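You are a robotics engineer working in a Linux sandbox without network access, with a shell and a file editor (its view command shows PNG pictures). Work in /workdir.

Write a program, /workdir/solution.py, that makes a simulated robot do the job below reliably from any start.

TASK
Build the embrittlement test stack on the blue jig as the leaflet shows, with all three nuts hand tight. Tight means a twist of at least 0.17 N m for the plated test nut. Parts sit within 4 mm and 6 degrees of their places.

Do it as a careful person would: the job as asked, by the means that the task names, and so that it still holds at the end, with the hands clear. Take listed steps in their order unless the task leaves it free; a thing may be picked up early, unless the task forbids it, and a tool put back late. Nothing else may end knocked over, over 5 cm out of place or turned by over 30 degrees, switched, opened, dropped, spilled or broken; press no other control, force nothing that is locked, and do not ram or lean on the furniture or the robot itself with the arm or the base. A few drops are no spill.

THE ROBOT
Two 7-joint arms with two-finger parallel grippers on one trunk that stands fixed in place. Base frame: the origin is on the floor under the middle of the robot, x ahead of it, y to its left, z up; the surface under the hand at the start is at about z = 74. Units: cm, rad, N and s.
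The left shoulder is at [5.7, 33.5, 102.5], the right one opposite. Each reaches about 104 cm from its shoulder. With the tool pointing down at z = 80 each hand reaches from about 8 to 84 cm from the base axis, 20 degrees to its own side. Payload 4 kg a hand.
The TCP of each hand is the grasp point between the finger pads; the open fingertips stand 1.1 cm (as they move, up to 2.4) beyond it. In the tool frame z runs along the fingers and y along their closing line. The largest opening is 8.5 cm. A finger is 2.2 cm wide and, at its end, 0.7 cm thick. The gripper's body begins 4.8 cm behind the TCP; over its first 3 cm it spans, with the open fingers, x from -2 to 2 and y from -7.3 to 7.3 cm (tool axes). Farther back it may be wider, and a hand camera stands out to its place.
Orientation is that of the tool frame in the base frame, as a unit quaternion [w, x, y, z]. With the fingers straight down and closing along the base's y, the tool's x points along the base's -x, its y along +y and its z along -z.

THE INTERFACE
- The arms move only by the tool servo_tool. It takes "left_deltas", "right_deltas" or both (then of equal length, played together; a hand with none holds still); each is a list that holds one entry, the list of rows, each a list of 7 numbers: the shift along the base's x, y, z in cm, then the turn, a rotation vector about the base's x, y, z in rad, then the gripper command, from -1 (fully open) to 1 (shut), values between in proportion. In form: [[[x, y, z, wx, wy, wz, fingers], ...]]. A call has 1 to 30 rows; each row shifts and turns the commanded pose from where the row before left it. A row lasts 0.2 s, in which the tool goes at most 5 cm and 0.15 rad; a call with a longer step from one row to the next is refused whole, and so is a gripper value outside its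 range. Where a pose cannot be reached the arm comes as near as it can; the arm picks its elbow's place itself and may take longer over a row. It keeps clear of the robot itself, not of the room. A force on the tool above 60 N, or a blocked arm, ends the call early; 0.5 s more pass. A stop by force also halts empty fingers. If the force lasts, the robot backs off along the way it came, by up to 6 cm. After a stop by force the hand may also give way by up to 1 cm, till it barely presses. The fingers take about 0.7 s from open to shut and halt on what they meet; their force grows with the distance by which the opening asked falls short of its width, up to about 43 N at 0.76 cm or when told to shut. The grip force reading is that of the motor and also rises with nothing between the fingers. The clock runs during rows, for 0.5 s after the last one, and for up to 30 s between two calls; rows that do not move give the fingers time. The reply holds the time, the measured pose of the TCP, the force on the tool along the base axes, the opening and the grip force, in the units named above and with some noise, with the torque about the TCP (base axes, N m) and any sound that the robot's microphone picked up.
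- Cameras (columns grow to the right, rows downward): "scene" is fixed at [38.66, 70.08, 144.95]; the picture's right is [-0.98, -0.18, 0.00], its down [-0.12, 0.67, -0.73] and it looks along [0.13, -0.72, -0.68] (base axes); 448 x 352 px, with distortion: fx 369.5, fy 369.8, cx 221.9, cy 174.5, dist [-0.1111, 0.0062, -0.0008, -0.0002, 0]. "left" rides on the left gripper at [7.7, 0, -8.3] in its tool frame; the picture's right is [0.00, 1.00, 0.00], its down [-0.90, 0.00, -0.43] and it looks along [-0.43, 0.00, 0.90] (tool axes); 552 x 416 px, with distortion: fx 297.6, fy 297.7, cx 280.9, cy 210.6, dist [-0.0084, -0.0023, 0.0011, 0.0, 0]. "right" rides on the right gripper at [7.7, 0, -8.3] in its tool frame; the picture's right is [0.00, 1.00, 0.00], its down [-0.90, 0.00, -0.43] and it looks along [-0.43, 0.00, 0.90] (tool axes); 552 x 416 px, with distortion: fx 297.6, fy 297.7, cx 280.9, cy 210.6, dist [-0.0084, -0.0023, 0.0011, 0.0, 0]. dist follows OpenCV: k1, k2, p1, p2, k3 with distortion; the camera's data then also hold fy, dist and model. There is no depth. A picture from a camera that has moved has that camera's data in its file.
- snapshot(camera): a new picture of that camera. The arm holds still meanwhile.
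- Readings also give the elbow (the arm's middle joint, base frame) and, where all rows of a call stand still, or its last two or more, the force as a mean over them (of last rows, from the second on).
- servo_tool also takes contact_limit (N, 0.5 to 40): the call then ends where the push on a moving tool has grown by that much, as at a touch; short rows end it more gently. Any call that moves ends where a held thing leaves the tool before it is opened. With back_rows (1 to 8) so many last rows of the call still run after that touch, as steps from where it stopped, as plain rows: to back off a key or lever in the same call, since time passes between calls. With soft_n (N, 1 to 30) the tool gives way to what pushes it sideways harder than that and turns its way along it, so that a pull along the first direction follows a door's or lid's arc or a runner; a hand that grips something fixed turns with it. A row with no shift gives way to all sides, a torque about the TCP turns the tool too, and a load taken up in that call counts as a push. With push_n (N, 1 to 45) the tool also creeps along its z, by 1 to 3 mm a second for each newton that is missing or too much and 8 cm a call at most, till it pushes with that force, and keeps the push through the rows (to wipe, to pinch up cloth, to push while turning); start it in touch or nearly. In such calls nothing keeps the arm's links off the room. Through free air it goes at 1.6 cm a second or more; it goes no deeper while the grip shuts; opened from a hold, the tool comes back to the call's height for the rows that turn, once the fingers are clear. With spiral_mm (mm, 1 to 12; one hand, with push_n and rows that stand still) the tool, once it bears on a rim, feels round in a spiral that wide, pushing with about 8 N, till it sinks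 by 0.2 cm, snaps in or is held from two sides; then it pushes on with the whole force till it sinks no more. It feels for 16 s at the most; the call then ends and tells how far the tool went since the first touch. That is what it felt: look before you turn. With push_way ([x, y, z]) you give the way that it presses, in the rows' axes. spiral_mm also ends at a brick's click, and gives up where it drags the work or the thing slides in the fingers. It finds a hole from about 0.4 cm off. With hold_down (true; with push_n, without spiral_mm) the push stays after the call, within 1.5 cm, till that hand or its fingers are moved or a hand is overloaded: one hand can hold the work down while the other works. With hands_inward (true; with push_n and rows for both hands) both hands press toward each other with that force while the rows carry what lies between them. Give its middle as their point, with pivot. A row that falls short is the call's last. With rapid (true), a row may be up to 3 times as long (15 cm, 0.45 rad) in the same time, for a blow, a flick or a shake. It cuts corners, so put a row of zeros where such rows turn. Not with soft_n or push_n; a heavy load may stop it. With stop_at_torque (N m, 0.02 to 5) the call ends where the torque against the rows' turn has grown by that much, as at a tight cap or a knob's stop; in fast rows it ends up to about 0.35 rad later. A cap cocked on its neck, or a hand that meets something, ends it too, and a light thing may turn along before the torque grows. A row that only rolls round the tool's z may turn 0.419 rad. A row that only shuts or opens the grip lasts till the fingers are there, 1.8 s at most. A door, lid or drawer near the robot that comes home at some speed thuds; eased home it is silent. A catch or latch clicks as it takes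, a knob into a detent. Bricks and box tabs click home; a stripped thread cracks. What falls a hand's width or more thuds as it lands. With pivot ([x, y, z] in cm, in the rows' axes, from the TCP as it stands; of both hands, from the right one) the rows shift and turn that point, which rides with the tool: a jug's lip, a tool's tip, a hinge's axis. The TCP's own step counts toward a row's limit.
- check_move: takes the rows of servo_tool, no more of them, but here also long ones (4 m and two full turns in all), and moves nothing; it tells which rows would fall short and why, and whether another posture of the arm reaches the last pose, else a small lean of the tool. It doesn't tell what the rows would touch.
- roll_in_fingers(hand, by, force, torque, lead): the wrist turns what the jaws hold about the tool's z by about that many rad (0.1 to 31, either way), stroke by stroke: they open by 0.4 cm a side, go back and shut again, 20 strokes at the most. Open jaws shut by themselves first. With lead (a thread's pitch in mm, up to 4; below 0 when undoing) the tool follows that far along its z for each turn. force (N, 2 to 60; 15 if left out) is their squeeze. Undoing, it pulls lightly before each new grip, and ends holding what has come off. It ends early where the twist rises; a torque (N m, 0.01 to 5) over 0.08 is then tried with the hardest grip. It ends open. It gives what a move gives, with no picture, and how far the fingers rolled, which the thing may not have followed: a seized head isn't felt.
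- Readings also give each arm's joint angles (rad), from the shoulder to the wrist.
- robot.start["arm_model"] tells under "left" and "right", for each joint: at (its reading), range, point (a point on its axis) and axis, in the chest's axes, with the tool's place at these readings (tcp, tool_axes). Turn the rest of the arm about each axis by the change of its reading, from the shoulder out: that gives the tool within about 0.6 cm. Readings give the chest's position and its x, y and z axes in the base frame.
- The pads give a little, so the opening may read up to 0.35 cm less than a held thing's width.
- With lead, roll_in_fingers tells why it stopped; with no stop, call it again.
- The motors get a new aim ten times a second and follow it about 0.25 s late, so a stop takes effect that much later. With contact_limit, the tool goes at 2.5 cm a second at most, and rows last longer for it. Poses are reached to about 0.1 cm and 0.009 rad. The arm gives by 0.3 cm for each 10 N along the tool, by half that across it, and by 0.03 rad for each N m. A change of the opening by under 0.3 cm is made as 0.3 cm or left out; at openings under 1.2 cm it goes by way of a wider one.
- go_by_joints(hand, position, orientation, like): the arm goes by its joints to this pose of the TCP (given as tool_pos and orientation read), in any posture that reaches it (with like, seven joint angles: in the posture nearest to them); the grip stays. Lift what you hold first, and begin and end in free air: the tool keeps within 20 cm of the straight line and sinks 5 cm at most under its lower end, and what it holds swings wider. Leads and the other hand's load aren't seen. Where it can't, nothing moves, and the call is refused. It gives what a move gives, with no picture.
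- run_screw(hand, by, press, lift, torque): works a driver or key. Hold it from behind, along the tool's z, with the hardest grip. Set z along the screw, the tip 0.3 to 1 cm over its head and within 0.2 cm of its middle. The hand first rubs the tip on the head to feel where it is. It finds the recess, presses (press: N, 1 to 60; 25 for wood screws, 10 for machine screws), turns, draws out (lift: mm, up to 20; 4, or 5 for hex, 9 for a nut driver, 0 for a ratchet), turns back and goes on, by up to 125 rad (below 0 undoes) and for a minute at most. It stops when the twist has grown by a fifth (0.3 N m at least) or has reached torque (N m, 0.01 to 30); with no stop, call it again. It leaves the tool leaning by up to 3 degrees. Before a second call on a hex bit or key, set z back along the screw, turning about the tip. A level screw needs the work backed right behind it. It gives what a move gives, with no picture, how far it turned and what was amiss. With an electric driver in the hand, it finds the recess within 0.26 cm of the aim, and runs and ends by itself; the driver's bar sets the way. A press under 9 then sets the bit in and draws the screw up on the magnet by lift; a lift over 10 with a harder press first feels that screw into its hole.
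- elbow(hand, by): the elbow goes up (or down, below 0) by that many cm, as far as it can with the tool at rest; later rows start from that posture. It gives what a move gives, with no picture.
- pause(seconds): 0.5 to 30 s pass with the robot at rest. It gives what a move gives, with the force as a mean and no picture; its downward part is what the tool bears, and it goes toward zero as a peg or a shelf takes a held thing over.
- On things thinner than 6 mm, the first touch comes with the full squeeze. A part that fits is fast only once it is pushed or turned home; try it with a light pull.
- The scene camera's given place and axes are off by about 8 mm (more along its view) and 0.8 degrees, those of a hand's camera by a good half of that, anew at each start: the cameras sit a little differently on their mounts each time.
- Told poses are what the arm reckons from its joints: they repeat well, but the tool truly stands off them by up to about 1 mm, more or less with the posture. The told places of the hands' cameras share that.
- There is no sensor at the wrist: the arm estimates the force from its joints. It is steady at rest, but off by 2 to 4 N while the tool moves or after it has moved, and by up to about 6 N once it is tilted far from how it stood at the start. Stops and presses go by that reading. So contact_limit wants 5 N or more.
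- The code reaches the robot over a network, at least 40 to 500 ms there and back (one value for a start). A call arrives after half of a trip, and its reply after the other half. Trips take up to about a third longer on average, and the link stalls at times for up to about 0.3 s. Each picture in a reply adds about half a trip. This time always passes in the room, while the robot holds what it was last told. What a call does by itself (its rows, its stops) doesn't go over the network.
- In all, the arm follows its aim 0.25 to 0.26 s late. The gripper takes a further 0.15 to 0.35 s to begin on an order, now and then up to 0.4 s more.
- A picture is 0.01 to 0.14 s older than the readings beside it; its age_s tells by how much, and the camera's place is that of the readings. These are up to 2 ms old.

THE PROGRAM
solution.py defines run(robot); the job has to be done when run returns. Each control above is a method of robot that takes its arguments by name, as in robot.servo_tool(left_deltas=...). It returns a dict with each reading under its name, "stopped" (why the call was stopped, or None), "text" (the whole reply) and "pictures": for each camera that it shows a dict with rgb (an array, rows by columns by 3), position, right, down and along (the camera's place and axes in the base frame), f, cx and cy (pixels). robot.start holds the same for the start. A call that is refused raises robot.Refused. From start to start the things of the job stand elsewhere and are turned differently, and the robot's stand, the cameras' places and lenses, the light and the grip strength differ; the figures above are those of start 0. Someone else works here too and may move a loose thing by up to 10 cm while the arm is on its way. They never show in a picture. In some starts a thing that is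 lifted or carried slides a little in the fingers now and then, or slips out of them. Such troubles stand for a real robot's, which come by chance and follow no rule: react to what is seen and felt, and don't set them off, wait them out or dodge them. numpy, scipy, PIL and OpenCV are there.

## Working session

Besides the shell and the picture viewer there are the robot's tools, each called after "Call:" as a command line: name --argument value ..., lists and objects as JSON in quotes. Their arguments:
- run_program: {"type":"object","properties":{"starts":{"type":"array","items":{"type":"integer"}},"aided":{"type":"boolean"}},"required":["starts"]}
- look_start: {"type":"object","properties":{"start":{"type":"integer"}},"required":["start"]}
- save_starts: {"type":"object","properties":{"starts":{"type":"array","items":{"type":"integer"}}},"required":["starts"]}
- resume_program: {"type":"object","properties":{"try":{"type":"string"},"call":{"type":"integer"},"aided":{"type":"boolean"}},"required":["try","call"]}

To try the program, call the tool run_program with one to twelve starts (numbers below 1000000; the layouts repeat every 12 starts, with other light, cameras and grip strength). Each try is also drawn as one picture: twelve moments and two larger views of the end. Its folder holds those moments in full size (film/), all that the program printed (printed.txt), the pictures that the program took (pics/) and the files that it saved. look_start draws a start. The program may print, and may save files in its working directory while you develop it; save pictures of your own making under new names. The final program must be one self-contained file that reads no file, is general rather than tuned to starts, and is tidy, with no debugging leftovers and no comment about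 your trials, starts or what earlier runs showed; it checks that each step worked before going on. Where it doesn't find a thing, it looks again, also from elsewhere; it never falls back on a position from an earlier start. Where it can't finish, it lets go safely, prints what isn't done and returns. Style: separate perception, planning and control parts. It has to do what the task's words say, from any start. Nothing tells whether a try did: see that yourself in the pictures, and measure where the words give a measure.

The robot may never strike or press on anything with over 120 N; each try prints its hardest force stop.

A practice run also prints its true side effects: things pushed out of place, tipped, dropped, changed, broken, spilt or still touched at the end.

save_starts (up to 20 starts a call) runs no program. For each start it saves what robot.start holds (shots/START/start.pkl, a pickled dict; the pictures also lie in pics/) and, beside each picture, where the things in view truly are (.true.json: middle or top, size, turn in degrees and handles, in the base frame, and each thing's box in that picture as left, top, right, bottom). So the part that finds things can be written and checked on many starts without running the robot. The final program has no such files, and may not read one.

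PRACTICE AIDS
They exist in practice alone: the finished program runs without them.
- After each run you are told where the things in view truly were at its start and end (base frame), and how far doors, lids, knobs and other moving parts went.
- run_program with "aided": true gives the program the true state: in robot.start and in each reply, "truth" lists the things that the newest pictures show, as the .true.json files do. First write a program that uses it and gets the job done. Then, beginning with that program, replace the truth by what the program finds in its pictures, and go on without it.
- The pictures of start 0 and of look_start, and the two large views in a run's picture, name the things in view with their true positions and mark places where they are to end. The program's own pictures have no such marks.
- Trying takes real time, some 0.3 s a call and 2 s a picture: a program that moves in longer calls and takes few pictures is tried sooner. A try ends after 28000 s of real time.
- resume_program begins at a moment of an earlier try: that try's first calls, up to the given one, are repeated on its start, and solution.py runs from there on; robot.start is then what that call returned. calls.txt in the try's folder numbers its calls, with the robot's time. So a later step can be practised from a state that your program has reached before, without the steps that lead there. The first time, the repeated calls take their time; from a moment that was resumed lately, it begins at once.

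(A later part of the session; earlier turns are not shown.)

```bash
cd /workdir; sed -n 521,1000p solution.py
```

```text
    def painted(self, corner_sets, grow):
        """A mask of the convex bodies with these corners, grown by so many pixels."""
        mask = np.zeros(self.rgb.shape[:2], np.uint8)
        for corners in corner_sets:
            if self.pose.local(corners)[:, 2].max() > 1:
                cv2.fillConvexPoly(mask, cv2.convexHull(np.int32(np.round(self.project(corners)))), 1)
        return cv2.dilate(mask, np.ones((2 * grow + 1,) * 2, np.uint8)) > 0

    def silhouette(self, thing, grow=0.0):
        bodies = [thing.pose(solid.corners) for solid in thing.shape.solids]
        return self.painted(bodies, min(round(grow * self.scale(thing.p)), 12))

    def explained(self, things):
        """The pixels whose edges belong to these things; the flat faces of matt ones are left free."""
        mask = np.zeros(self.rgb.shape[:2], np.uint8)
        for thing in things:
            if thing.kind not in CARRIERS:
                mask |= self.silhouette(thing, 0.35)
                continue
            top = thing.shape.solids[-1].high
            holes = [(thing.pose([x, 0, top]), radius) for radius, x in thing.shape.holes if thing.kind != "ring"]
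            for point, radius in holes + [(point, 0) for point in Trace(self, thing, hidden_too=True).points]:
                if self.pose.local(point)[2] > 5:
                    centre = np.int32(np.round(self.project(point)))
                    cv2.circle(mask, centre, round((radius + 0.3) * self.scale(point)), 1, -1)
        return mask > 0

    @cached_property
    def own_fingers(self):
        """The pixels that the hand's own fingers cover."""
        frame = self.tool @ ACROSS_TOOL
        return self.painted([frame(solid.corners * [side, 1, 1])
                             for solid in finger_solids(self.gap) for side in (-1, 1)], 3)

    def covered(self, mask, uv):
        u, v = np.clip(np.round(uv).astype(int), 0, self.size - 1).T
        return mask[v, u]

    def shows(self, points, margin=4):
        uv = self.project(points)
        return self.inside(uv, margin) & ~self.covered(self.own_fingers, uv)


class Thing:
    """A shape at a pose."""

    def __init__(self, kind, pose, score=0.0):
        self.kind, self.pose, self.score, self.evidence = kind, pose, score, 0.0

    @property
    def shape(self):
        return SHAPES[self.kind]

    @property
    def p(self):
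        return self.pose.p

    @property
    def skin(self):
        return self.pose(self.shape.skin)

    def at(self, pose):
        return Thing(self.kind, pose, self.score)

    def profile(self, eye):
        """The plane that faces the eye (two axes) and the thing's convex outline in it."""
        plane = swing(UP, unit(eye - self.p))[:, :2]
        return plane, Solid(convex_outline(self.shape.corners @ self.pose.R.T @ plane), -1, 1)

    def overlaps(self, other):
        return bool(np.any(self.shape.distance(self.pose.local(other.pose(other.shape.core))) < -0.1))

    def hides(self, points, eye, grow=0.0):
        middle = points.mean(0)
        spread = np.linalg.norm(points - middle, axis=1).max()
        if norm(np.cross(self.p - eye, unit(middle - eye))) > self.shape.radius + spread + 0.5:
            return np.zeros(len(points), bool)
        return self.shape.hides(self.pose.local(points), self.pose.local(eye), grow)


class Trace:
    """The edges of a thing as one view should show them."""

    def __init__(self, view, thing, others=(), hidden_too=False):
        eye = view.pose.p
        points, tangents, weights = thing.shape.seen_from(thing.pose.local(eye))
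        points, tangents = thing.pose(points), tangents @ thing.pose.R.T
        uv = view.project(points)
        step = view.project(points + 0.01 * tangents) - uv
        length = np.linalg.norm(step, axis=1) / (0.01 * view.scale(thing.p))
        keep = length > 0.2
        if not hidden_too:
            keep &= view.shows(points) & ~view.covered(view.under_cloth, uv)
        for other in others:
            keep &= ~other.hides(points, eye, -0.03)
        self.view, self.points, self.uv = view, points[keep], uv[keep]
        self.weights = (weights * np.minimum(length, 1))[keep]
        self.normals = unit(step[keep])[:, ::-1] * [-1, 1]
        self.share = self.weights.sum() / max(np.sum(weights * np.minimum(length, 1)), 1e-9)

    def thin_out(self, count):
        every = len(self.uv) // count + 1
        self.points, self.uv, self.normals = self.points[::every], self.uv[::every], self.normals[::every]
        self.weights = self.weights[::every] * every

    def agreement(self, field, uv):
        """How well the edge field runs along each edge point, put at these pixels."""
        nx, ny = self.normals.T
        values = sample(field, uv)
        return values[..., 0] * (nx * nx - ny * ny) + values[..., 1] * 2 * nx * ny

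    def match(self, reach):
        """Offsets along the normals to the nearest clear edges, and the trust in each."""
        steps = np.arange(-reach - 0.5, reach + 0.75, 0.5)
        along = self.normals[:, ::-1] * [1, -1]
        uv = self.uv[:, None] + steps[:, None] * self.normals[:, None]
        gx, gy = (sum(sample(g, uv + k * along[:, None]) for k in (-1, 0, 1)) / 3 for g in self.view.gradient)
        nx, ny = self.normals[:, 0, None, None], self.normals[:, 1, None, None]
        energy = ((gx * nx + gy * ny) ** 2).sum(2) - 2 * ((gx * ny - gy * nx) ** 2).sum(2)
        profile = np.sqrt(np.maximum(energy, 0))
        before, here, after = profile[:, :-2], profile[:, 1:-1], profile[:, 2:]
        clear = here / (here + 4 * self.view.grain + 0.5 * profile.max(1, keepdims=True))
        merit = clear * np.exp(-0.5 * (steps[1:-1] / (0.7 * reach)) ** 2) * ((here > before) & (here >= after))
        rows, best = np.arange(len(merit)), merit.argmax(1)
        a, b, c = before[rows, best], here[rows, best], after[rows, best]
        offsets = steps[1:-1][best] + 0.25 * np.clip((a - c) / np.minimum(a - 2 * b + c, -1e-9), -1, 1)
        trust = b ** 2 / (b ** 2 + (3 * self.view.grain) ** 2) * (merit[rows, best] > 0)
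        return offsets, trust * self.weights / (1 + (offsets / (0.35 * reach)) ** 2)

    def slopes(self):
        """Pixels that each edge point moves along its normal for each cm (camera axes)."""
        local = self.view.pose.local(self.points)
        n = self.normals * self.view.focal
        return np.c_[n, -np.sum(n * local[:, :2], 1) / local[:, 2]] / local[:, 2:], local

    def motion(self, about):
        """The same for a shift of the thing and a turn about a point (base axes)."""
        slope = self.slopes()[0] @ self.view.pose.R.T
        return np.c_[slope, np.cross(self.points - about, slope)]


def firmness(shift, turn, axes=np.eye(3)):
    """A prior for fit: how far a thing is likely to be shifted along and turned about the axes."""
    frame = np.kron(np.eye(2), axes)
    return frame @ np.diag(1 / np.r_[shift, turn] ** 2) @ frame.T


def fit(thing, views, prior, others=(), anchor=None, reaches=(0.35, 0.3, 0.2, 0.15, 0.12, 0.1)):
    """Moves a thing onto its edges in the views; the prior holds it to the anchor pose."""
    anchor = anchor or thing.pose
    for reach in reaches:
        normal = prior.copy()
        pull = -prior @ np.r_[thing.p - anchor.p, rotvec(thing.pose.R @ anchor.R.T)]
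        for view in views:
            trace = Trace(view, thing, others)
            if len(trace.uv):
                offsets, trust = trace.match(view.pixels(reach, thing.p))
                rows = trace.motion(thing.p)
                normal += rows.T @ (rows * trust[:, None])
                pull += rows.T @ (offsets * trust)
        step = np.linalg.solve(normal, pull)
        thing = thing.at(thing.pose.turned(rot(step[3:])).shifted(step[:3]))
    return thing


def brass_contrast(thing, view, shifts):
    """For each shift, how much more brass there is just inside a thing's outline than just outside it."""
    plane, outline = thing.profile(view.pose.p)
    ways = unit(regular_polygon(24, 1))
    reach = (outline.offsets[:-2] / np.maximum(ways @ outline.side_normals[:, :2].T, 1e-6)).min(1)
    inner, outer = (sample(view.brass, view.project(thing.p + (reach + by)[:, None] * ways @ plane.T + shifts[:, None]))
                    for by in (-0.25, 0.25))
    return np.mean(inner - outer, 1)


def best_shift(thing, views, shifts, step, others=()):
    """The thing, moved by that one of the shifts which lays most of its edges on edges in the views."""
    merit = np.zeros(len(shifts))
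    for view in views:
        trace = Trace(view, thing, others, hidden_too=True)
        trace.thin_out(45 if thing.shape.radius < 10 else 120)
        if len(trace.uv):
            uv = view.project(trace.points + shifts[:, None])
            agreement = trace.agreement(view.soft_field(0.4 * step * view.scale(thing.p)), uv)
            merit += (agreement - 0.2) @ trace.weights
            if thing.kind == "sleeve":
                merit += 90 * brass_contrast(thing, view, shifts)
    best = int(merit.argmax())
    return Thing(thing.kind, thing.pose.shifted(shifts[best]), merit[best])


def calibrate(views, jig, height_known=False):
    """Fits the jig's pose and the camera's place on its mount to views from many sides.

    The first rounds go by where each view alone shows the jig, the later ones by single edges.
    """
    camera, alone = views[0].camera, []
    for view in views:
        seen, sight = jig, swing(UP, unit(view.pose.p - jig.p))
        for step, side, depth in ((0.3, 2.8, 1.0), (0.12, 0.4, 0.4)):
            seen = best_shift(seen, [view], grid(step, side, side, depth) * [1, 1, 3] @ sight.T, step)
            seen = fit(seen, [view], firmness([1, 1, 1], [0.01, 0.01, 0.05]))
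        alone.append(seen)
    in_camera = [view.pose.inverse() @ seen.pose for view, seen in zip(views, alone)]
    height = jig.p[2]
    spread = np.r_[10, 10, 1e-4 if height_known else 0.4, 3e-4, 3e-4, 1,        # the jig
                   0.4, 0.4, 0.8, [0.008] * 3,                                  # the camera on its mount
                   ([0.03] * 3 + [0.0007] * 3) * len(views)]                    # the arm at each view
    stiffness = 1 / spread ** 2
    for rough, reach in zip([True] * 5 + [False] * 5, (40, 20, 10, 5, 3, 3, 2.5, 2, 1.5, 1.5)):
        normal = np.diag(stiffness)
        pull = np.zeros(len(stiffness))
        pull[2:5] = stiffness[2:5] * np.r_[height - jig.p[2], np.cross(jig.pose.axis, UP)[:2]]
        pull[6:12] = -stiffness[6:12] * np.r_[camera.error.p, rotvec(camera.error.R)]
        for i, view in enumerate(views):
            trace = Trace(view, jig)
            if rough:
                uv = view.project((view.pose @ in_camera[i])(jig.pose.local(trace.points)))
                offsets = np.sum((uv - trace.uv) * trace.normals, 1)
                trust = trace.weights / (1 + (offsets / (0.35 * reach)) ** 2)
            else:
                offsets, trust = trace.match(reach)
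            slope, local = trace.slopes()
            rows = np.zeros((len(offsets), len(stiffness)))
            rows[:, :6] = trace.motion(jig.p)
            rows[:, 6:12] = rows[:, 12 + 6 * i:18 + 6 * i] = -np.c_[slope, np.cross(local, slope)]
            normal += rows.T @ (rows * trust[:, None])
            pull += rows.T @ (offsets * trust)
        step = np.linalg.solve(normal, pull)
        jig = jig.at(jig.pose.turned(rot(step[3:6])).shifted(step[:3]))
        camera.error = camera.error @ Pose(step[6:9], rot(step[9:12]))
    blue = np.median([sample(view.tint, view.project(jig.pose(jig.shape.core)))[:, 0] for view in views])
    camera.cast = float(blue) - JIG_BLUE
    return jig


def common_shift(things, view, hiding):
    """How far to the side the view shows a group of things from where they were believed to be."""
    shift, prior = np.zeros(3), np.diag([25.0, 25.0, 1e7])
    for reach in (0.35, 0.25, 0.15, 0.1):
        group = [thing.at(thing.pose.shifted(shift)) for thing in things]
        normal, pull = prior.copy(), -prior @ shift
        for thing in group:
            trace = Trace(view, thing, [t for t in group if t is not thing] + hiding)
            if len(trace.uv):
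                offsets, trust = trace.match(view.pixels(reach, thing.p))
                rows = trace.motion(thing.p)[:, :3]
                normal += rows.T @ (rows * trust[:, None])
                pull += rows.T @ (offsets * trust)
        shift = shift + np.linalg.solve(normal, pull)
    return shift


# ======================================================================================
# Perception: finding things
# ======================================================================================

RESTS = {   # ways to lie: tilt of the axis, range of headings that differ, how many are tried (degrees)
    "bolt": [(0, 60, 4), (94, 360, 30)],
    "nut": [(0, 60, 4), (90, 180, 9), (33, 360, 10)],
    "sleeve": [(0, 360, 1), (90, 180, 9), (27, 360, 8)],
    "washer": [(0, 360, 1), (20, 360, 6)],
    "plate": [(0, 180, 36)],
    "ring": [(0, 360, 1)],
}
CLARITY = {     # share of a thing's edges that a picture usually shows; polished steel hides many
    "jig": 0.65, "plate": 0.68, "bolt": 0.55, "nut": 0.64, "sleeve": 0.8, "washer": 0.8, "ring": 0.75,
}
SEATED = {"bolt": 0.85, "plate": 0.65, "sleeve": 0.2, "washer": 0.55, "nut": 0.7}     # least scores on the stack
LEVEL = firmness([1, 1, 0.015], [1e-4, 1e-4, 0.3])
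ANY_TILT = firmness([1, 1, 0.12], [0.15, 0.15, 0.3])


def likeness(view, thing):
    """How well the colours inside a thing suit its material, from 0 to 1."""
    core = thing.pose(thing.shape.core)
    uv = view.project(core)
    uv = uv[view.shows(core) & ~view.covered(view.under_cloth, uv)]
    if not len(uv):
        return 0.0
    blue, yellow = sample(view.tint, uv).T
    if thing.kind == "sleeve":
        inside = yellow - 0.28
    elif thing.kind == "jig":
        inside = blue - 0.15
    elif thing.kind == "ring":
        inside = np.minimum(blue + 0.3, 0.02 - blue)
    else:
        inside = np.minimum(blue + 0.13, 0.32 - blue)
    return float(np.mean(0.5 + 0.5 * np.tanh(inside / 0.08)))


def judge(thing, views, others=()):
    """Sets a thing's score (near 1 where edges and colours match) and its evidence (how much matches)."""
    traces = [t for t in (Trace(view, thing, others) for view in views) if t.share > 0.15]
    thing.score = thing.evidence = 0.0
    if traces:
        length = sum(t.weights.sum() for t in traces)
        matched = sum(t.weights @ t.agreement(t.view.edge_field, t.uv) for t in traces)
        colour = np.mean([likeness(t.view, thing) for t in traces])
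        thing.score = matched / length / CLARITY[thing.kind] * min(1.0, 0.3 + colour)
        if thing.kind == "sleeve":
            thing.score += 0.4 * (np.mean([brass_contrast(thing, t.view, np.zeros((1, 3))) for t in traces]) - 0.5)
        thing.evidence = (thing.score - 0.45) * length * thing.shape.spacing / len(traces)
    return thing


def best_of(things, count):
    return sorted(things, key=lambda thing: -thing.score)[:count]


def resting_guesses(kind, rest, foothold, views, step=0.3):
    """For each heading, the best place at which a thing that lies so covers the foothold."""
    tilt, span, count = rest
    tilted = rot(EY * tilt * DEG)
    corners = SHAPES[kind].corners @ tilted.T
    shifts = at_height(grid(step, *(np.abs(corners[:, :2]).max(0) + 0.5)), 0)
    middle = foothold - UP * corners[:, 2].min()
    turns = [rot(UP * span * DEG * i / count) for i in range(count)]
    return [best_shift(Thing(kind, Pose(middle, turn @ tilted)), views, shifts @ turn.T, step) for turn in turns]


def settle(guess, views, others=()):
    """Fits a resting thing; one that stands level is left so unless a tilt suits it clearly better."""
    priors = [ANY_TILT] if guess.pose.axis[2] < 0.9999 else [LEVEL, ANY_TILT]
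    fits = [judge(fit(guess, views, prior, others), views, others) for prior in priors]
    return fits[-1] if fits[-1].score > fits[0].score + 0.12 else fits[0]


def merit(thing):
    """What speaks for a fit; standing level is the likelier way to lie."""
    return thing.evidence + 0.7 * (thing.pose.axis[2] > 0.9999)


def spins(thing):
    """A thing, and if it has a hexagon, the same turned about its axis by each 15 degrees."""
    angles = (0, 15, -15, 30) if thing.kind in ("bolt", "nut") else [0]
    return [thing.at(thing.pose @ Pose(R=rot(UP * angle * DEG))) for angle in angles]


def refit(thing, views, others=()):
    return max((settle(turned, views, others) for turned in spins(thing)), key=merit)


def identify(kind, footholds, views, others=()):
    """The resting thing of this kind that best explains what the views show at one of the footholds."""
    level, tilted = [], []
    for foothold in footholds:
        level += best_of(resting_guesses(kind, RESTS[kind][0], foothold, views), 1)
        for rest in RESTS[kind][1:]:
            tilted += resting_guesses(kind, rest, foothold, views)
    fits = [settle(guess, views, others) for guess in best_of(level, 2) + best_of(tilted, 3) if guess.score > 0]
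    return max(fits, key=merit, default=Thing(kind, Pose()))


@lru_cache
def tumbles(kind):
    """Turns that cover the ways in which a fallen thing can lie."""
    if kind == "plate":
        slants = [*itertools.product(range(-56, 57, 14), (0, -30, 30)), *itertools.product((0, -14, 14), (-60, 60, 90))]
        return [rot(UP * yaw * DEG) @ rot(EY * pitch * DEG) @ rot(EX * roll * DEG)
                for yaw in range(0, 180, 6) for pitch, roll in slants]
    turns = []
    for tilt in np.arange(0, 140 if kind == "bolt" else 91, 15) * DEG:
        count = max(1, round((28 if kind == "bolt" else 20) * np.sin(tilt)))
        turns += [rot(UP * 2 * np.pi * i / count) @ rot(EY * tilt) @ rot(UP * spin * DEG)
                  for i in range(count) for spin in ((0, 20, 40) if kind == "nut" else (0,))]
    return turns


def identify_fallen(kind, seed, views, others=()):
    """Things of this kind, at any slant and up to 3 cm nearer or farther, that cover the seed in the first view."""
    eye, step = views[0].pose.p, 0.45 if kind == "plate" else 0.3
    offsets = grid(step, *[SHAPES[kind].radius + 0.5] * 2)
    guesses = []
    for turn in tumbles(kind):
        guess = Thing(kind, Pose(seed, turn))
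        plane, outline = guess.profile(eye)
        covering = outline.distance(at_height(-offsets, 0)) < 0.4
        guesses.append(best_shift(guess, views[:1], offsets[covering] @ plane.T, step))
    slides = grid(0.3, 0.35, 0.35, 3.1)
    guesses = [best_shift(guess, views, slides @ swing(UP, unit(eye - guess.p)).T, 0.3, others)
               for guess in best_of(guesses, 70)]
    free = firmness([1, 1, 1], [0.3, 0.3, 0.3])
    return [judge(fit(fit(guess, views, free, others), views, free, others), views, others) for guess in best_of(guesses, 6)]


def blobs(view, level, known):
    """Pixels and strengths of the small patches with crisp, unexplained edges running in several directions."""
    blur = 0.75 * view.focal[0] / max(view.pose.p[2] - level, 15)
    gx, gy = view.gradient
    strength = (gx * gx + gy * gy).sum(2)
    crisp = strength / (strength + (2.5 * view.grain) ** 2 + 0.035 ** 2)
    crisp[view.own_fingers | view.explained(known) | ndimage.binary_dilation(view.cloth, iterations=3)] = 0
    field = view.edge_field * crisp[..., None]
    mixed = cv2.GaussianBlur(np.linalg.norm(field, axis=2), (0, 0), blur)
    mixed -= np.linalg.norm(cv2.GaussianBlur(field, (0, 0), blur), axis=2)
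    peaks = (mixed == ndimage.maximum_filter(mixed, int(2.5 * blur))) & (mixed > 0.17)
    return zip(np.argwhere(peaks)[:, ::-1].astype(float), mixed[peaks])


def find_jig(view):
    """The blue jig, with its y axis pointing away from the robot; None if the view doesn't show it whole."""
    found = []
    for least in (0.15, 0.35):
        labels, count = ndimage.label(opened(view.tint[..., 0] > least, 7) & ~view.own_fingers)
        for label in range(1, count + 1):
            points = view.on_level(np.argwhere(labels == label)[::5, ::-1], TABLE_GUESS + 3)
            if len(points) > 100 and 3 < norm(points.std(0)) < 9:
                foothold = points.mean(0) - 2 * UP
                for guess in best_of(resting_guesses("jig", (0, 180, 45), foothold, [view], 0.5), 2):
                    prior = firmness([2, 2, 0.5], [1e-3, 1e-3, 0.3])
                    found.append(judge(fit(guess, [view], prior, reaches=(0.8, 0.6, 0.4, 0.3, 0.2, 0.2)), [view]))
    for jig in best_of(found, 1):
        if jig.score > 0.65 and Trace(view, jig).share > 0.75:
            return jig.at(Pose(jig.p, rot(UP * (wrap(jig.pose.yaw + np.pi / 2, np.pi) - np.pi / 2))))
    return None


def find_leaflet(leaflet, views):
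    """The leaflet, within a hand's width and some degrees of a guess: its rim is less red than the table."""
    rim = leaflet.shape.edges[:, :3]
    hues = [np.minimum(view.tint[..., 0], 0) for view in views]
    for step, far, turns in ((0.9, 10, range(-12, 13, 3)), (0.3, 1.6, range(-3, 4))):
        shifts, options = grid(step, 0.6 * far, far, 0), []
        margin = rim * (step + 0.2) / [15, 15, 21]
        for pose in (leaflet.pose.turned(rot(UP * turn * DEG)) for turn in turns):
            inner, outer = (pose(rim + side * margin) + shifts[:, None] for side in (-1, 1))
            contrast = np.zeros(len(shifts))
            for view, hue in zip(views, hues):
                rise = sample(hue, view.project(inner)) - sample(hue, view.project(outer))
                shown = view.shows(outer.reshape(-1, 3)) & view.shows(inner.reshape(-1, 3))
                contrast += np.sum(np.tanh(3 * rise) * shown.reshape(rise.shape), 1)
            options.append(Thing("leaflet", pose.shifted(shifts[contrast.argmax()]), contrast.max()))
        leaflet, = best_of(options, 1)
    return leaflet


def in_seat(seat, views, others):
    """The part that the views show upright in a seat or, for a nut, on the thread above it; else None."""
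    heights = np.arange(0, NUT_RUN + 0.3, 0.3) if seat.kind == "nut" else [0]
    guesses = [turned.at(turned.pose.raised(height)) for turned in spins(seat) for height in heights]
    prior = firmness([0.05, 0.05, 0.3], [0.01, 0.01, 0.2])
    part = max((judge(fit(guess, views, prior, others), views, others) for guess in guesses), key=merit)
    upright = norm((part.p - seat.p)[:2]) < 0.3 and angle_between(part.pose.axis, UP) < 4 * DEG
    return part.at(Pose(part.p, rot(UP * part.pose.yaw))) if upright and part.score > SEATED[seat.kind] else None


def depth_correction(slide):
    """The shift along the line of sight that makes a seen slide (tool axes) likeliest.

    One picture tells distance only roughly, and things slide mostly along the fingers.
    """
    sight, weights = unit(MOUNT.p - 1.5 * UP), 1 / np.array([0.15, 1, 0.45]) ** 2
    return -sight * np.clip(weights * sight @ slide / (weights * sight @ sight + 1 / 0.5 ** 2), -0.6, 0.6)


def in_hand(view, load):
    """The held thing as the view shows it, in the tool frame: it may have slid between the fingers."""
    def best_fit(guesses, prior):
        return max((judge(fit(guess, [view], prior), [view]) for guess in guesses), key=lambda thing: thing.evidence)

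    def turned(thing):
        return spins(thing) if thing.kind == "bolt" else [thing]

    tool = view.tool
    expected = load.at(tool @ load.pose)
    spin = 0.15 if load.kind == "bolt" else 0.01
    pitch = 0.02 if load.kind in ("bolt", "plate") else 0.003
    kept = best_fit(turned(expected), firmness([0.15, 0.06, 0.015], [0.003, pitch, spin], tool.R))
    pivot = Pose(tool([0, 0, 1.5]))
    swung = [pivot.turned(rot(tool.R[:, 1] * angle * DEG)) @ pivot.inverse() @ kept.pose for angle in range(-42, 43, 6)]
    guesses = [best_shift(kept.at(pose), [view], grid(0.15, 1.5, 0, 1.5) @ tool.R.T, 0.15) for pose in swung]
    loose = firmness([0.4, 0.06, 0.4], [0.005, 0.15, spin], tool.R)
    slid = best_fit(turned(best_fit([kept] + best_of(guesses, 3), loose)), loose)
    slide = tool.local(slid.pose(kept.pose.local(pivot.p))) - tool.local(pivot.p)
    slid.pose = slid.pose.shifted(tool.R @ depth_correction(slide))
    lead = 0.22 if load.kind in ("bolt", "nut") else 0.1       # reflections on polished steel feign edges
    best = slid if slid.score > kept.score + lead and slid.evidence > 1.2 * kept.evidence else kept
```

```bash
cd /workdir; sed -n 1001,1570p solution.py
```

```text
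    alike = [tool.inverse() @ best.pose @ Pose(R=rot(UP * turn * DEG)) for turn in (-60, 0, 60)]
    return best.at(min(alike, key=load.pose.angle_to) if load.kind == "bolt" else alike[1])


class ClothHull:
    """The room that cloth may take up: the cells that look like cloth from every side."""

    def __init__(self, board):
        self.cells = board.pose(grid(0.8, 60, 31, 7.3) + [0, -7, 7.1])
        self.sightings = np.zeros(len(self.cells), int)
        self.points = np.zeros((0, 3))

    def carve(self, views):
        for view in views:
            seen = view.shows(self.cells)
            keep = ~seen | view.covered(~opened(~view.cloth, 7), view.project(self.cells))
            self.cells, self.sightings = self.cells[keep], (self.sightings + seen)[keep]
        cells = self.cells[self.sightings > 0]
        foot = self.cells[(self.sightings > 1) & (self.cells[:, 2] < self.cells[:, 2].min() + 1)]
        self.points = cells[cKDTree(foot[:, :2]).query(cells[:, :2])[0] < 1.7] if len(foot) else foot


class World:
    """What is known of the table top."""

    STAND = 0.8         # height of the rails and pegs on which plates and washers are kept
    STANDS = {"plate": "rails", "washer": "peg"}
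    COUNTS = {"bolt": 3, "plate": 2, "sleeve": 3, "washer": 3, "nut": 3}

    def __init__(self, jig):
        self.jig, self.stack, self.things, self.stands = jig, [], [], []
        self.board = Thing("board", jig.pose @ Pose([0, 7, -1.8]))
        self.table = self.board.p[2] - 0.5
        self.hull = ClothHull(self.board)
        self.leaflet = Thing("leaflet", self.board.pose @ Pose([0, 23, 13], rot(UP * np.pi / 2) @ rot(EX * np.pi / 2)))

    def loose(self, kind):
        return best_of([t for t in self.things if t.kind == kind], None)

    def misses(self, kind):
        """Whether the place of a part of this kind is in doubt."""
        sure = [t for t in self.things if t.score > 0.8] + self.stack
        return sum(t.kind == kind for t in sure) < self.COUNTS[kind]

    def all_things(self):
        return [self.jig, self.leaflet, *self.stack, *self.things]

    def around(self, point, reach, but=None):
        return [t for t in self.all_things() if t is not but and norm((t.p - point)[:2]) < reach + t.shape.radius]

    def coloured(self):
        return [t for t in self.all_things() if t.kind in ("jig", "leaflet", "sleeve")]

    def ground(self, points, margin=0.0):
        """Height of the table or the board under the points."""
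        local = np.abs(self.board.pose.local(points))
        return self.table + 1.0 * np.all(local[..., :2] < [33 + margin, 12.5 + margin], -1)

    def in_work_area(self, point):
        along, back, _ = self.board.pose.local(point)
        behind, up, aside = self.leaflet.pose.local(point)
        hidden = abs(aside) < 20.5 and behind - up * 7.5 / 13 > -0.9
        return abs(along) < 58 and -38 < back < 26 and not hidden

    def footholds(self, kind, eye, point):
        """Places near a line of sight on which a thing could rest."""
        def at(level):
            return eye + (point - eye) * (level + 0.9 - eye[2]) / (point[2] - eye[2]) - 0.9 * UP

        levels = [self.table] if self.ground(point, -2.5) == self.table else []
        if self.ground(point, 2.0) > self.table:
            levels += [self.table + 1] + [self.table + 1 + self.STAND] * (kind in self.STANDS)
        return [at(level) for level in levels]

    def seeds(self, views, centre, reach, hints=(), see_through=()):
        """The patches that no known thing explains, the clearest first, each with the views that show it."""
        known = self.all_things() + self.stands
        seeds = [(1.0, views[0], hint) for hint in hints]
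        seeds += [(strength, view, view.on_level(uv, self.table + 1.7))
                  for view in views for uv, strength in blobs(view, self.table, known)]
        tried = []
        for _, view, seed in sorted(seeds, key=lambda s: -s[0]):
            eye = view.pose.p
            if (not self.in_work_area(seed) or any(norm(seed - old) < 1.0 for old in tried)
                    or centre is not None and norm((seed - centre)[:2]) > reach
                    or any(t.hides((seed + (seed - eye) * 0.1)[None], eye, 0.45)[0]
                           for t in self.around(seed, 12) if t.kind not in see_through)):
                continue
            tried.append(seed)
            showing = [v for v in views if v is not view and v.shows(seed[None], 12)[0]]
            yield seed, [view] + sorted(showing, key=lambda v: norm(v.pose.p - seed))[:2]

    def discover(self, views, centre=None, reach=np.inf, hints=()):
        """Identifies the things that stand or lie on the table and the board."""
        for seed, showing in self.seeds(views, centre, reach, hints):
            others, eye = self.around(seed, 12), showing[0].pose.p
            best = max((identify(kind, self.footholds(kind, eye, seed), showing, others) for kind in RESTS), key=merit)
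            if best.score > 0.5:
                self.admit(refit(best, showing, others))

    def find_fallen(self, kind, views, centre=None, reach=np.inf):
        """Looks for a missing part in any attitude, also on top of other things."""
        doubted = [t for t in self.things if t.score <= 0.8]
        self.things = [t for t in self.things if t not in doubted]
        for seed, showing in itertools.islice(self.seeds(views, centre, reach, see_through=CARRIERS), 4 + 3 * len(views)):
            if not self.misses(kind):
                break
            eye = showing[0].pose.p
            for level in (2.8, 7.5) if len(showing) > 1 else ():
                point = eye + (seed - eye) * (self.table + level - eye[2]) / (seed[2] - eye[2])
                if level < 5 or self.jig.shape.distance(self.jig.pose.local(point * [[1, 1, 0]] + self.jig.p[2] * UP))[0] < 2:
                    others = self.around(point, 12)
                    for thing in identify_fallen(kind, point, showing, others):
                        if thing.score > 0.65 and self.is_borne(thing):
                            self.admit(refit(thing, showing, others))
        for thing in doubted:
            self.admit(thing)

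    def is_borne(self, thing):
        """Whether a thing touches what could bear it, without being sunk into it."""
        skin = thing.skin
        above_ground = np.min(skin[:, 2] - self.ground(skin, -0.3))
        gaps = [t.shape.distance(t.pose.local(skin)).min() for t in self.around(thing.p, 8) + self.stands]
        on_cloth = np.any(np.linalg.norm(self.hull.points - thing.p, axis=1) < 3)
        return above_ground > -0.35 and (min([above_ground] + gaps) < 0.45 or on_cloth)

    def admit(self, thing):
        """Adds a well supported thing, unless a better supported one is in its place."""
        if thing.score < 0.6 or thing.evidence < 1.5 or not self.in_work_area(thing.p):
            return
        if thing.kind != "washer" and any(t.kind == "peg" and norm(t.p - thing.p) < 0.7 for t in self.stands):
            return
        rivals = [t for t in self.around(thing.p, thing.shape.radius) if t.overlaps(thing) or thing.overlaps(t)
                  or norm(t.p - thing.p) < 0.9 and (t.kind == "ring") == (thing.kind == "ring") and t in self.things]
        if all(t in self.things and merit(thing) > merit(t) for t in rivals):
            self.things = [t for t in self.things if t not in rivals] + [thing]

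    def review(self, views, centre, reach, wanted):
        """Brings what is known around a place up to date: things may have been moved, or been mistaken."""
        self.hull.carve(views)
        doubted = []
        for thing in [t for t in self.things if norm((t.p - centre)[:2]) < reach]:
            others, central = self.around(thing.p, 10, thing), norm(thing.p - centre) < 1
            if central or all(Trace(view, thing, others).share > 0.5 for view in views):
                self.things.remove(thing)
                thing = refit(thing, views, others)
                (doubted if thing.score < (0.9 if central else 0.8) else self.things).append(thing)
        self.discover(views, centre, reach, [thing.p for thing in doubted])
        for thing in doubted:
            self.admit(thing)
        if self.misses(wanted):
            self.find_fallen(wanted, views, centre, reach)

    def lies_on_jig(self, thing):
        along, back, up = self.jig.pose.local(thing.skin).T
        return bool(np.any((np.abs(along) < 9) & (np.abs(back) < 2.6) & (up > 1)))

    def is_filled(self, seat):
        return any(t.kind == seat.kind and norm(t.p - seat.p) < 1 for t in self.stack)

    def seat(self, seat, part):
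        self.things = [t for t in self.things if t.kind != part.kind or norm(t.p - part.p) > 1.5]
        self.stack.append(part.at(Pose(seat.p, part.pose.R)))

    def check_stack(self, views):
        """Strikes from the stack the bolts and washers that are gone from its top, or all of it if it has toppled."""
        def is_seen(part):
            others = self.around(part.p, 10, part)
            return judge(part, views, others).score > 0.35 or part.kind != "bolt" and in_seat(part, views, others)

        def is_covered(part):
            later = self.stack[self.stack.index(part) + 1:]
            return any(t.kind == "plate" or norm((t.p - part.p)[:2]) < 1 for t in later)

        if views and not any(map(self.lies_on_jig, self.things)):
            seen = [t for t in self.stack if t.kind != "plate" and is_seen(t)]
            self.stack = [t for t in self.stack
                          if seen and (t in seen or t.kind not in ("bolt", "washer") or is_covered(t))]

    def note_stands(self):
        """Notes the rails and pegs under the things that are kept on them."""
        for thing in self.things:
            kind, height = self.STANDS.get(thing.kind), thing.skin[:, 2].min() - self.table - 1
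            known = any(t.kind == kind and norm(t.p - thing.p) < thing.shape.radius + 2 for t in self.stands)
            if kind and not known and abs(height - self.STAND) < 0.25 and thing.score > 0.8:
                self.stands.append(Thing(kind, thing.pose))


# ======================================================================================
# Planning
# ======================================================================================

SIDES = {"left": 1, "right": -1}
DOWN = np.diag([-1.0, 1.0, -1.0])       # fingers down, closing along y
FLIP = Pose(R=np.diag([1.0, -1.0, -1.0]))
OPEN = 8.5
BOLT_TOP = 7.95                         # above the middle of the jig


def attitude(yaw, lean):
    """Tool axes from the turn about the vertical and the rotation that then leans the tool."""
    return rot(lean) @ rot(UP * yaw) @ DOWN


class Reach:
    """Where one arm can put its tool, and how it gets there without winding up its wrist."""

    def __init__(self, start, side):
        model = start["arm_model"][side]
        shoulder, elbow, wrist = np.array(model["point"])[1::2]
        self.side, self.sign = side, SIDES[side]
        self.shoulder = start["chest position"] + shoulder @ np.array(start["chest axes"])
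        self.upper, self.fore, self.hand = norm(elbow - shoulder), norm(wrist - elbow), norm(model["tcp"] - wrist)

    def span(self, tool):
        """From the shoulder to the wrist."""
        return tool.p - self.hand * tool.axis - self.shoulder

    def slack(self, tool):
        return self.upper + self.fore - norm(self.span(tool))

    def wrist(self, tool):
        """Twist of the forearm, bend of the wrist and spin of the last joint, when the elbow is up."""
        span = self.span(tool)
        length, hinge = norm(span), unit(cross(UP, span))
        dip = np.arccos(np.clip((self.fore ** 2 + length ** 2 - self.upper ** 2) / (2 * self.fore * length), -1, 1))
        forearm = rot(hinge * dip) @ span
        knuckle = cross(forearm, tool.axis)
        x, y, _ = knuckle @ tool.R
        spin = (self.sign * np.arctan2(-x, y) + 0.6) % (2 * np.pi) - 0.6
        return angle_between(hinge, knuckle), angle_between(forearm, tool.axis), spin

    def angles(self, tool):
        """The lean, and the yaw as it lies within the last joint's travel."""
        lean = unit(cross(tool.axis, UP)) * angle_between(tool.axis, -UP)
        about = bearing(self.span(tool)) + self.sign * self.wrist(tool)[2]
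        return lean, about + wrap(bearing(-rot(-lean) @ tool.R[:, 0]) - about)

    def strain(self, tool, lift=0.0):
        """How awkward a pose is, with the room to lift the tool from it; infinite out of reach."""
        slack = min(self.slack(tool), self.slack(tool.raised(lift)) + 0.3)
        if slack < 1.2 or norm(self.span(tool)) < 32:
            return np.inf
        twist, bend, spin = np.divide(self.wrist(tool), DEG)
        if not (twist < 100 and 15 < bend < 110 and 10 < spin < 310):
            return np.inf
        return (0.3 * max(0, 5 - slack) + 0.03 * max(0, twist - 50) + 0.05 * max(0, 35 - bend)
                + 0.04 * max(0, 35 - spin, spin - 285) + 0.002 * spin)

    def within(self, tool):
        """The pose, drawn toward the shoulder if it lies too far out."""
        inward = -unit(self.span(tool) * [1, 1, 0])
        return tool.shifted(inward * 1.2 * max(0, 0.9 - self.slack(tool)))

    def path(self, waypoints, step, turn):
        """Poses along the waypoints, from the first to the last, evenly spaced and at most a step and a turn apart."""
        marks = []
        for i, pose in enumerate(waypoints):
            lean, yaw = self.angles(pose)
            if i and waypoints[i - 1].angle_to(pose) < 0.45:
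                yaw = marks[-1][3] + wrap(yaw - marks[-1][3])
            marks.append(np.r_[pose.p, yaw, lean])
        legs = [max(norm(leg[:3]) / step, (abs(leg[3]) + norm(leg[4:])) / turn, 1e-6) for leg in np.diff(marks, axis=0)]
        times = np.r_[0, np.cumsum(legs)]
        even = np.linspace(0, times[-1], int(times[-1]) + 2)
        return [Pose(mark[:3], attitude(mark[3], mark[4:]))
                for mark in np.transpose([np.interp(even, times, column) for column in np.transpose(marks)])]


class Room:
    """The obstacles near a place."""

    def __init__(self, world, centre, reach, but=None):
        def near(points):
            return points[np.linalg.norm(points[:, :2] - centre[:2], axis=1) < reach + 0.8 * (points[:, 2] - world.table)]
        things = world.around(centre, reach + 8, but) + world.stands + [world.board]
        self.world = world
        self.hard = near(np.vstack([thing.skin for thing in things]))
        self.soft = near(world.hull.points)

    def headroom(self, tool, gap):
        """Height of the hand above the table or the board."""
        corners = tool(hand_corners(gap))
        return float(np.min(corners[:, 2] - self.world.ground(corners, 0.1)))

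    def clearance(self, tool, gap, load=None, cloth_too=False):
        points = np.vstack([self.hard, self.soft]) if cloth_too else self.hard
        points = tool.local(points)
        points = points[points[:, 2] < (5 if load is None else 14)]
< truncated lines 290-300 >
... points = points[points[:, 2] < 3.5]
        if not len(points):
            return 0.0
        pinched = (np.abs(points[:, 0]) < 1.7) & (np.abs(points[:, 1]) < gap / 2 + 1.2) & (points[:, 2] > -2)
        return 1.2 * np.sqrt(np.sum(hand_distance(points, gap) < 0.5) + 6 * np.sum(pinched))

    def cloth_in_sight(self, eye, target):
        sight = unit(eye - target)
        rel = self.soft - target
        return bool(np.any((rel @ sight > 1.5) & (np.linalg.norm(np.cross(rel, sight), axis=1) < 0.7)))


def lowest(tool, gap, load=None):
    """Height of the lowest point of the hand and what it holds."""
    points = hand_corners(gap) if load is None else np.vstack([hand_corners(gap), load.pose(load.shape.corners)])
    return float(tool(points)[:, 2].min())


def route(reach, world, start, goal, gap, load):
    """Waypoints from one tool pose to another: up, across, and down.

    An empty hand stays above everything that could stand on the table. A part is carried no higher
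    than what is known to be in its way.
    """
    low = load is not None and not world.misses("bolt")
    floor = world.table + 4.8 if low else world.jig.p[2] + BOLT_TOP + 1.3
    room = Room(world, (start.p + goal.p) / 2, norm(goal.p - start.p) / 2 + 12)
    poses = reach.path([start, goal], 3.0, 0.3)
    heights = []
    for pose in poses:
        least = max(0, floor - lowest(pose, gap, load))
        lifts = (lift for lift in least + np.arange(0, 18, 1.0)
                 if room.clearance(reach.within(pose.raised(lift)), gap, load, cloth_too=True) > 1.2)
        heights.append(pose.p[2] + (least if pose in (poses[0], poses[-1]) else next(lifts, least + 18)))
    heights = ndimage.maximum_filter1d(heights, 3)
    steps = np.abs(np.subtract.outer(*[np.arange(len(poses))] * 2))
    heights = np.max(heights - (2.5 if load else 0.5) * steps, 1)
    return [reach.within(pose.raised(height - pose.p[2])) for pose, height in zip(poses, heights)] + [goal]


def viewpoint(reach, world, start, target, distance, taken=(), spin=None):
    """A tool pose that has the target in the middle of the picture, from a side not yet taken."""
    outward = bearing(target - reach.shoulder)
    room = Room(world, target, distance)
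    yaw_now = reach.angles(start)[1]
    options = []
    for farther, lean, turn in itertools.product((0, 4, 9, 15), (0, 12, 24), range(30, 301, 30)):
        yaw = outward + reach.sign * turn * DEG
        R = attitude(yaw, heading(outward - np.pi / 2) * lean * DEG)
        sight = -R @ MOUNT.axis
        tool = Pose(target + (distance + farther) * sight - R @ MOUNT.p, R)
        cost = reach.strain(tool) + 0.15 * farther + 0.03 * lean
        cost += 0.2 * abs(yaw - yaw_now) if spin is None else 0.03 * abs(turn - spin)
        cost += sum(8 * max(0, 1 - angle_between(sight, old - target) / 0.55) for old in taken)
        if cost < np.inf and lowest(tool, OPEN) > world.table + 10.5:
            options.append((cost + 3 * room.cloth_in_sight(tool(MOUNT.p), target), tool))
    for _, tool in sorted(options, key=lambda option: option[0]):
        if room.clearance(tool, OPEN, cloth_too=True) > 1.5:
            return tool
    return None


# A way to hold a kind of thing: the place on its axis, how far the fingertips go beyond it, the
# stretch of the axis along which it can be pinched, its width there, the closing directions
# (degrees from its x axis), a cost, and the frame that all this refers to if it isn't the thing's own.
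Hold = namedtuple("Hold", "z depth low high width turns cost frame", defaults=[Pose()])
ALL_ROUND, FLATS, CORNERS = range(0, 360, 15), range(0, 360, 60), range(30, 360, 60)
HOLDS = {
    "bolt": [Hold(2.5, 1.15, -2.7, 3.6, 1.6, ALL_ROUND, 0), Hold(0.8, 1.0, -2.7, 3.6, 1.6, ALL_ROUND, 0.6),
             Hold(-1.3, 1.0, -2.7, 3.6, 1.6, ALL_ROUND, 1.2), Hold(-3.4, 0.9, -3.75, -2.75, 2.4, FLATS, 2),
             Hold(-3.4, 0.9, -3.75, -2.75, 2.77, CORNERS, 2.5)],
    "plate": [Hold(0, 0.42, -0.5, 0.5, 4.0, (90, 270), 0.9 * abs(x), Pose(x * EX)) for x in np.linspace(-3.3, 3.3, 7)]
    + [Hold(1.2, 0.9, -2, 2, 1.0, (90, 270), 3 + 0.9 * abs(x), Pose(x * EX, rot(EX * roll * DEG)))
       for x in (0, -2.75, 2.75) for roll in (-90, 90)],
    "sleeve": [Hold(0, 0.65, -1.25, 1.25, 2.9, ALL_ROUND, 0), Hold(0, -0.15, -1.25, 1.25, 2.9, ALL_ROUND, 0.8)],
    "washer": [Hold(0, 0.32, -0.2, 0.2, 3.2, ALL_ROUND, 0)],
    "nut": [Hold(0, 0.45, -0.75, 0.75, 2.4, FLATS, 0), Hold(0, 0.0, -0.75, 0.75, 2.4, FLATS, 1.5),
            Hold(0, 0.45, -0.75, 0.75, 2.77, CORNERS, 1), Hold(0, 0.0, -0.75, 0.75, 2.77, CORNERS, 2.5)],
}
SLANTS = [0] + [side * angle for angle in (5, 10, 15, 22, 30, *range(40, 141, 10)) for side in (-1, 1)]
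SEAT_TURNS = {"bolt": FLATS, "plate": (0, 180)}
SEAT_SLANT = {"nut": 4, "washer": 12}   # degrees between the tool and the axis; 18 for the others
LET_GO_TILT = {"bolt": 3, "sleeve": 14}  # degrees from which a thing falls onto its foot; 24 for the others
DETOUR = 6.0                            # cost of setting a thing down to take it anew

Grasp = namedtuple("Grasp", "reach tool opening width load")
Placing = namedtuple("Placing", "cost seat goal")
Shove = namedtuple("Shove", "cost reach start end")


def upright_in_hand(load):
    """The same held thing, with its axis toward the wrist if both its ends are alike."""
    return load.at(load.pose @ FLIP) if load.kind != "bolt" and load.pose.axis[2] > 0 else load


def can_seat(load):
    """Whether a thing is held straight enough to go onto the stack."""
    load = upright_in_hand(load)
    on_flats = abs(wrap(bearing(load.pose.R[1]), np.pi / 3)) < 0.15
    return angle_between(load.pose.axis, -UP) < SEAT_SLANT.get(load.kind, 18) * DEG and (on_flats or load.kind != "nut")


def hover_height(world, goal, load):
    """How far above its goal a thing is held to be looked at: just clear of the bolts."""
    return world.jig.p[2] + BOLT_TOP + 1.6 - load.at(goal).skin[:, 2].min()


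class Placer:
    """Chooses where a held thing goes: into one of the free seats, or to a clear spot on the table."""

    def __init__(self, world, seats, spoilt=()):
        self.world, self.seats = world, seats
        self.at_jig = Room(world, world.jig.p, 16)
        spots = world.board.pose(at_height(grid(3.0, 18, 4.6) + [0, -22], -0.5))
        middle = spots.mean(0)
        self.at_spots = Room(world, middle, 35)
        taken = np.vstack([self.at_spots.hard, self.at_spots.soft, *spoilt])
        free = cKDTree(taken[:, :2]).query(spots[:, :2])[0]
        merit = np.minimum(free, 9) - 0.08 * np.abs(spots[:, 1])
        self.spots = [spots[merit.argmax()]]
        self.spots.append(spots[np.argmax(merit - 20 * (np.linalg.norm(spots - self.spots[0], axis=1) < 8))])

    def seatings(self, reach, load):
        for seat in self.seats if can_seat(load) else ():
            lift = hover_height(self.world, seat.pose, load)
            for turn in SEAT_TURNS.get(load.kind, ALL_ROUND):
                goal = seat.pose @ Pose(R=rot(UP * turn * DEG))
                yield Placing(reach.strain(goal @ load.pose.inverse(), lift), seat, goal)

    def set_downs(self, reach, load):
        held = DOWN @ load.pose.R
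        slant = angle_between(held[:, 2], UP)
        hinge = unit(cross(UP, held[:, 2]))
        most = LET_GO_TILT.get(load.kind, 24) * DEG
        tilts = [(0, 0)] + [(share * most, 1.5 * share) for share in (0.5, 1) if slant > 0.5]
        if slant > 0.7 and load.kind in ("bolt", "sleeve", "nut"):
            tilts.append((RESTS[load.kind][1][0] * DEG, 1.3 * DETOUR))
        if load.kind == "plate" and abs(held[1, 2]) > 0.9:      # held by its faces: let go of on a long edge
            tilts.append((48 * DEG, 2))
        for tilt, cost in tilts:
            if abs(tilt - slant) < 58 * DEG:
                R = rot(hinge * (tilt - slant)) @ held
                foot = (load.shape.corners @ R.T)[:, 2].min()
                for spot, turn in itertools.product(self.spots, range(0, 360, 30)):
                    goal = Pose(spot - UP * foot, rot(UP * turn * DEG) @ R)
                    strain = reach.strain(goal @ load.pose.inverse(), 9)
                    yield Placing(DETOUR + cost + 2 * abs(tilt - slant) ** 2 + strain, None, goal)

    def placings(self, reach, load, width):
        """The ways to put a thing (upright in the hand) down, the cheapest first."""
        gap = width + 1.0
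        for options in (self.seatings, self.set_downs):
            for placing in sorted((p for p in options(reach, load) if p.cost < np.inf), key=lambda p: p.cost):
                room = self.at_jig if placing.seat else self.at_spots
                tool = (placing.goal @ load.pose.inverse()).raised(0.6)
                if room.headroom(tool, gap) > 0 and room.clearance(tool, gap, None if placing.seat else load) > 0.05:
                    yield placing


def grip_poses(thing):
    """Tool poses that pinch a thing, each with its hold and a cost."""
    for hold in HOLDS[thing.kind]:
        frame = thing.pose @ hold.frame
        axis = frame.axis
        if thing.kind == "bolt" and axis[2] > 0.7 and hold.z < 2:
            continue
        first = frame.R[:, 0] if hold.turns is not ALL_ROUND or axis[2] > 0.99 else unit(cross(axis, UP))
        for turn in hold.turns:
            closing = rot(axis * turn * DEG) @ first
            roll = abs(np.arcsin(np.clip(closing[2], -1, 1))) / DEG
            for slant in SLANTS if roll < (36 if hold.turns is not ALL_ROUND else 20) else ():
                along = rot(closing * slant * DEG) @ -axis
                lean = angle_between(along, -UP) / DEG
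                if lean < 58:
                    tcp = frame.p + hold.z * axis + (hold.depth - fingertip(hold.width)) * along
                    tool = Pose(tcp, np.array([cross(closing, along), closing, along]).T)
                    yield tool, hold, hold.cost + 0.04 * lean + 0.05 * roll


def way_out(tool):
    """The most upward direction in which the fingers can slide past a thing."""
    closing = tool.R[:, 1]
    return unit(UP - closing[2] * closing)


def workable_grasp(reach, room, thing, tool, hold):
    """The grasp at this pose, kept off the table, and its cost; None if it can't be made."""
    out = way_out(tool)
    least = 0.12 if thing.kind in ("washer", "plate") else 0.25
    tool = tool.shifted(out * max(0, least - room.headroom(tool, hold.width)) / out[2])
    load = thing.at(tool.inverse() @ thing.pose)
    line = (load.pose @ hold.frame)(np.outer(np.linspace(hold.low, hold.high, 40), UP))
    pinched = np.mean((np.abs(line[:, 0]) < 1.1) & (line[:, 2] < fingertip(hold.width))) * (hold.high - hold.low)
    share = pinched / min(hold.high - hold.low, 1.6)
    if share < 0.45 or hand_distance(load.skin, hold.width + 0.5).min() < 0.08:
        return None
    options = []
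    for spare, cost in ((1.8, 0), (1.2, 0.3), (0.7, 1.2)):
        opening = hold.width + spare
        clear = room.clearance(tool, opening)
        if clear > 0.1 and room.headroom(tool, opening) > 0.1:
            cost += 4 * max(0, 0.6 - clear) + 4 * max(0, 0.8 - share) + room.cloth_cost(tool, opening)
            options.append((cost, Grasp(reach, tool, opening, hold.width, load)))
    return min(options, key=lambda option: option[0], default=None)


def cost_of_repeating(tool, failed):
    return sum(3 for old in failed if norm(old.p - tool.p) < 2 and old.angle_to(tool) < 0.4)


def grasps(reaches, room, thing, placer, failed=()):
    """Grasps of a thing with the best placing that each allows, and their cost; the cheapest first."""
    order, queue = itertools.count(), []
    for tool, hold, cost in grip_poses(thing):
        detour = 0 if can_seat(thing.at(tool.inverse() @ thing.pose)) else DETOUR
        cost += cost_of_repeating(tool, failed)
        for reach in reaches:
            total = cost + reach.strain(tool, 9) + 0.01 * abs(thing.p[1] - reach.shoulder[1])
            if total < np.inf:
                queue.append((total + detour, next(order), "pose", detour, (reach, room, thing, tool, hold)))
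    heapq.heapify(queue)
    while queue:
        cost, _, stage, detour, item = heapq.heappop(queue)
        if stage == "pose":
            option = workable_grasp(*item)
            if option:
                heapq.heappush(queue, (cost + option[0], next(order), "grasp", detour, option[1]))
        elif stage == "grasp":
            placing = next(placer.placings(item.reach, upright_in_hand(item.load), item.width), None)
            if placing:
                heapq.heappush(queue, (cost - detour + placing.cost, next(order), "whole", 0, (item, placing)))
        else:
            yield *item, cost


def push_poses(room, thing, way):
    """Poses of the shut fingers just behind a thing that is to be pushed along a level way."""
    across = cross(UP, way)
    line = thing.skin[np.abs((thing.skin - thing.p) @ across) < 1.2]
    rear = line[line @ way < np.min(line @ way) + 0.7]
    tip = thing.p + way * np.min((rear - thing.p) @ way)
    tip[2] = max(rear[:, 2].min() + 0.1, room.world.ground(tip, 3.0) + 0.3)
    for quarter, aside in itertools.product(range(4), (0, -0.5, 0.5)):
        tool = Pose(tip + aside * across + fingertip(0) * UP, attitude(bearing(way) + quarter * np.pi / 2, np.zeros(3)))
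        behind = (tool.shifted(-way * back) for back in np.arange(1.5, 4.5, 0.3))
        yield from itertools.islice((t for t in behind if hand_distance(t.local(thing.skin), 0).min() > 0.4), 1)


def shoves(reaches, world, thing, placer, failed=()):
    """Strokes that push a cornered thing to where it can be grasped, the cheapest first."""
    def sinks_into(things):
        return any(moved.shape.distance(moved.pose.local(t.skin)).min() < -0.3 for t in things)

    room, others, options = Room(world, thing.p, 26, thing), world.around(thing.p, 22, thing), []
    for way in (heading(world.jig.pose.yaw + turn * DEG) for turn in range(0, 360, 30)):
        starts, drag = [(reach, start) for start in push_poses(room, thing, way) for reach in reaches], 0.0
        for length in np.arange(0, 13.6, 1.5):
            moved = thing.at(thing.pose.shifted(way * length))
            starts = [(reach, start) for reach, start in starts if room.clearance(start.shifted(way * length), 0) > 0.2
                      and reach.strain(start.shifted(way * length), 9) < np.inf]
            if not starts or length and sinks_into(others):
                break
            drag += 0.4 + sinks_into(world.stands)
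            if length % 3 == 0 < length:
                *_, outlook = next(grasps(reaches, room, moved, placer), [40 - length])
                for reach, start in starts:
                    cost = outlook + drag + reach.strain(start, 9) + cost_of_repeating(start, failed)
                    cost += norm(cross(way, (start.p - thing.p) * [1, 1, 0]))
                    options.append(Shove(cost, reach, start, start.shifted(way * (length + 0.5))))
    return sorted(options, key=lambda shove: shove.cost)
```

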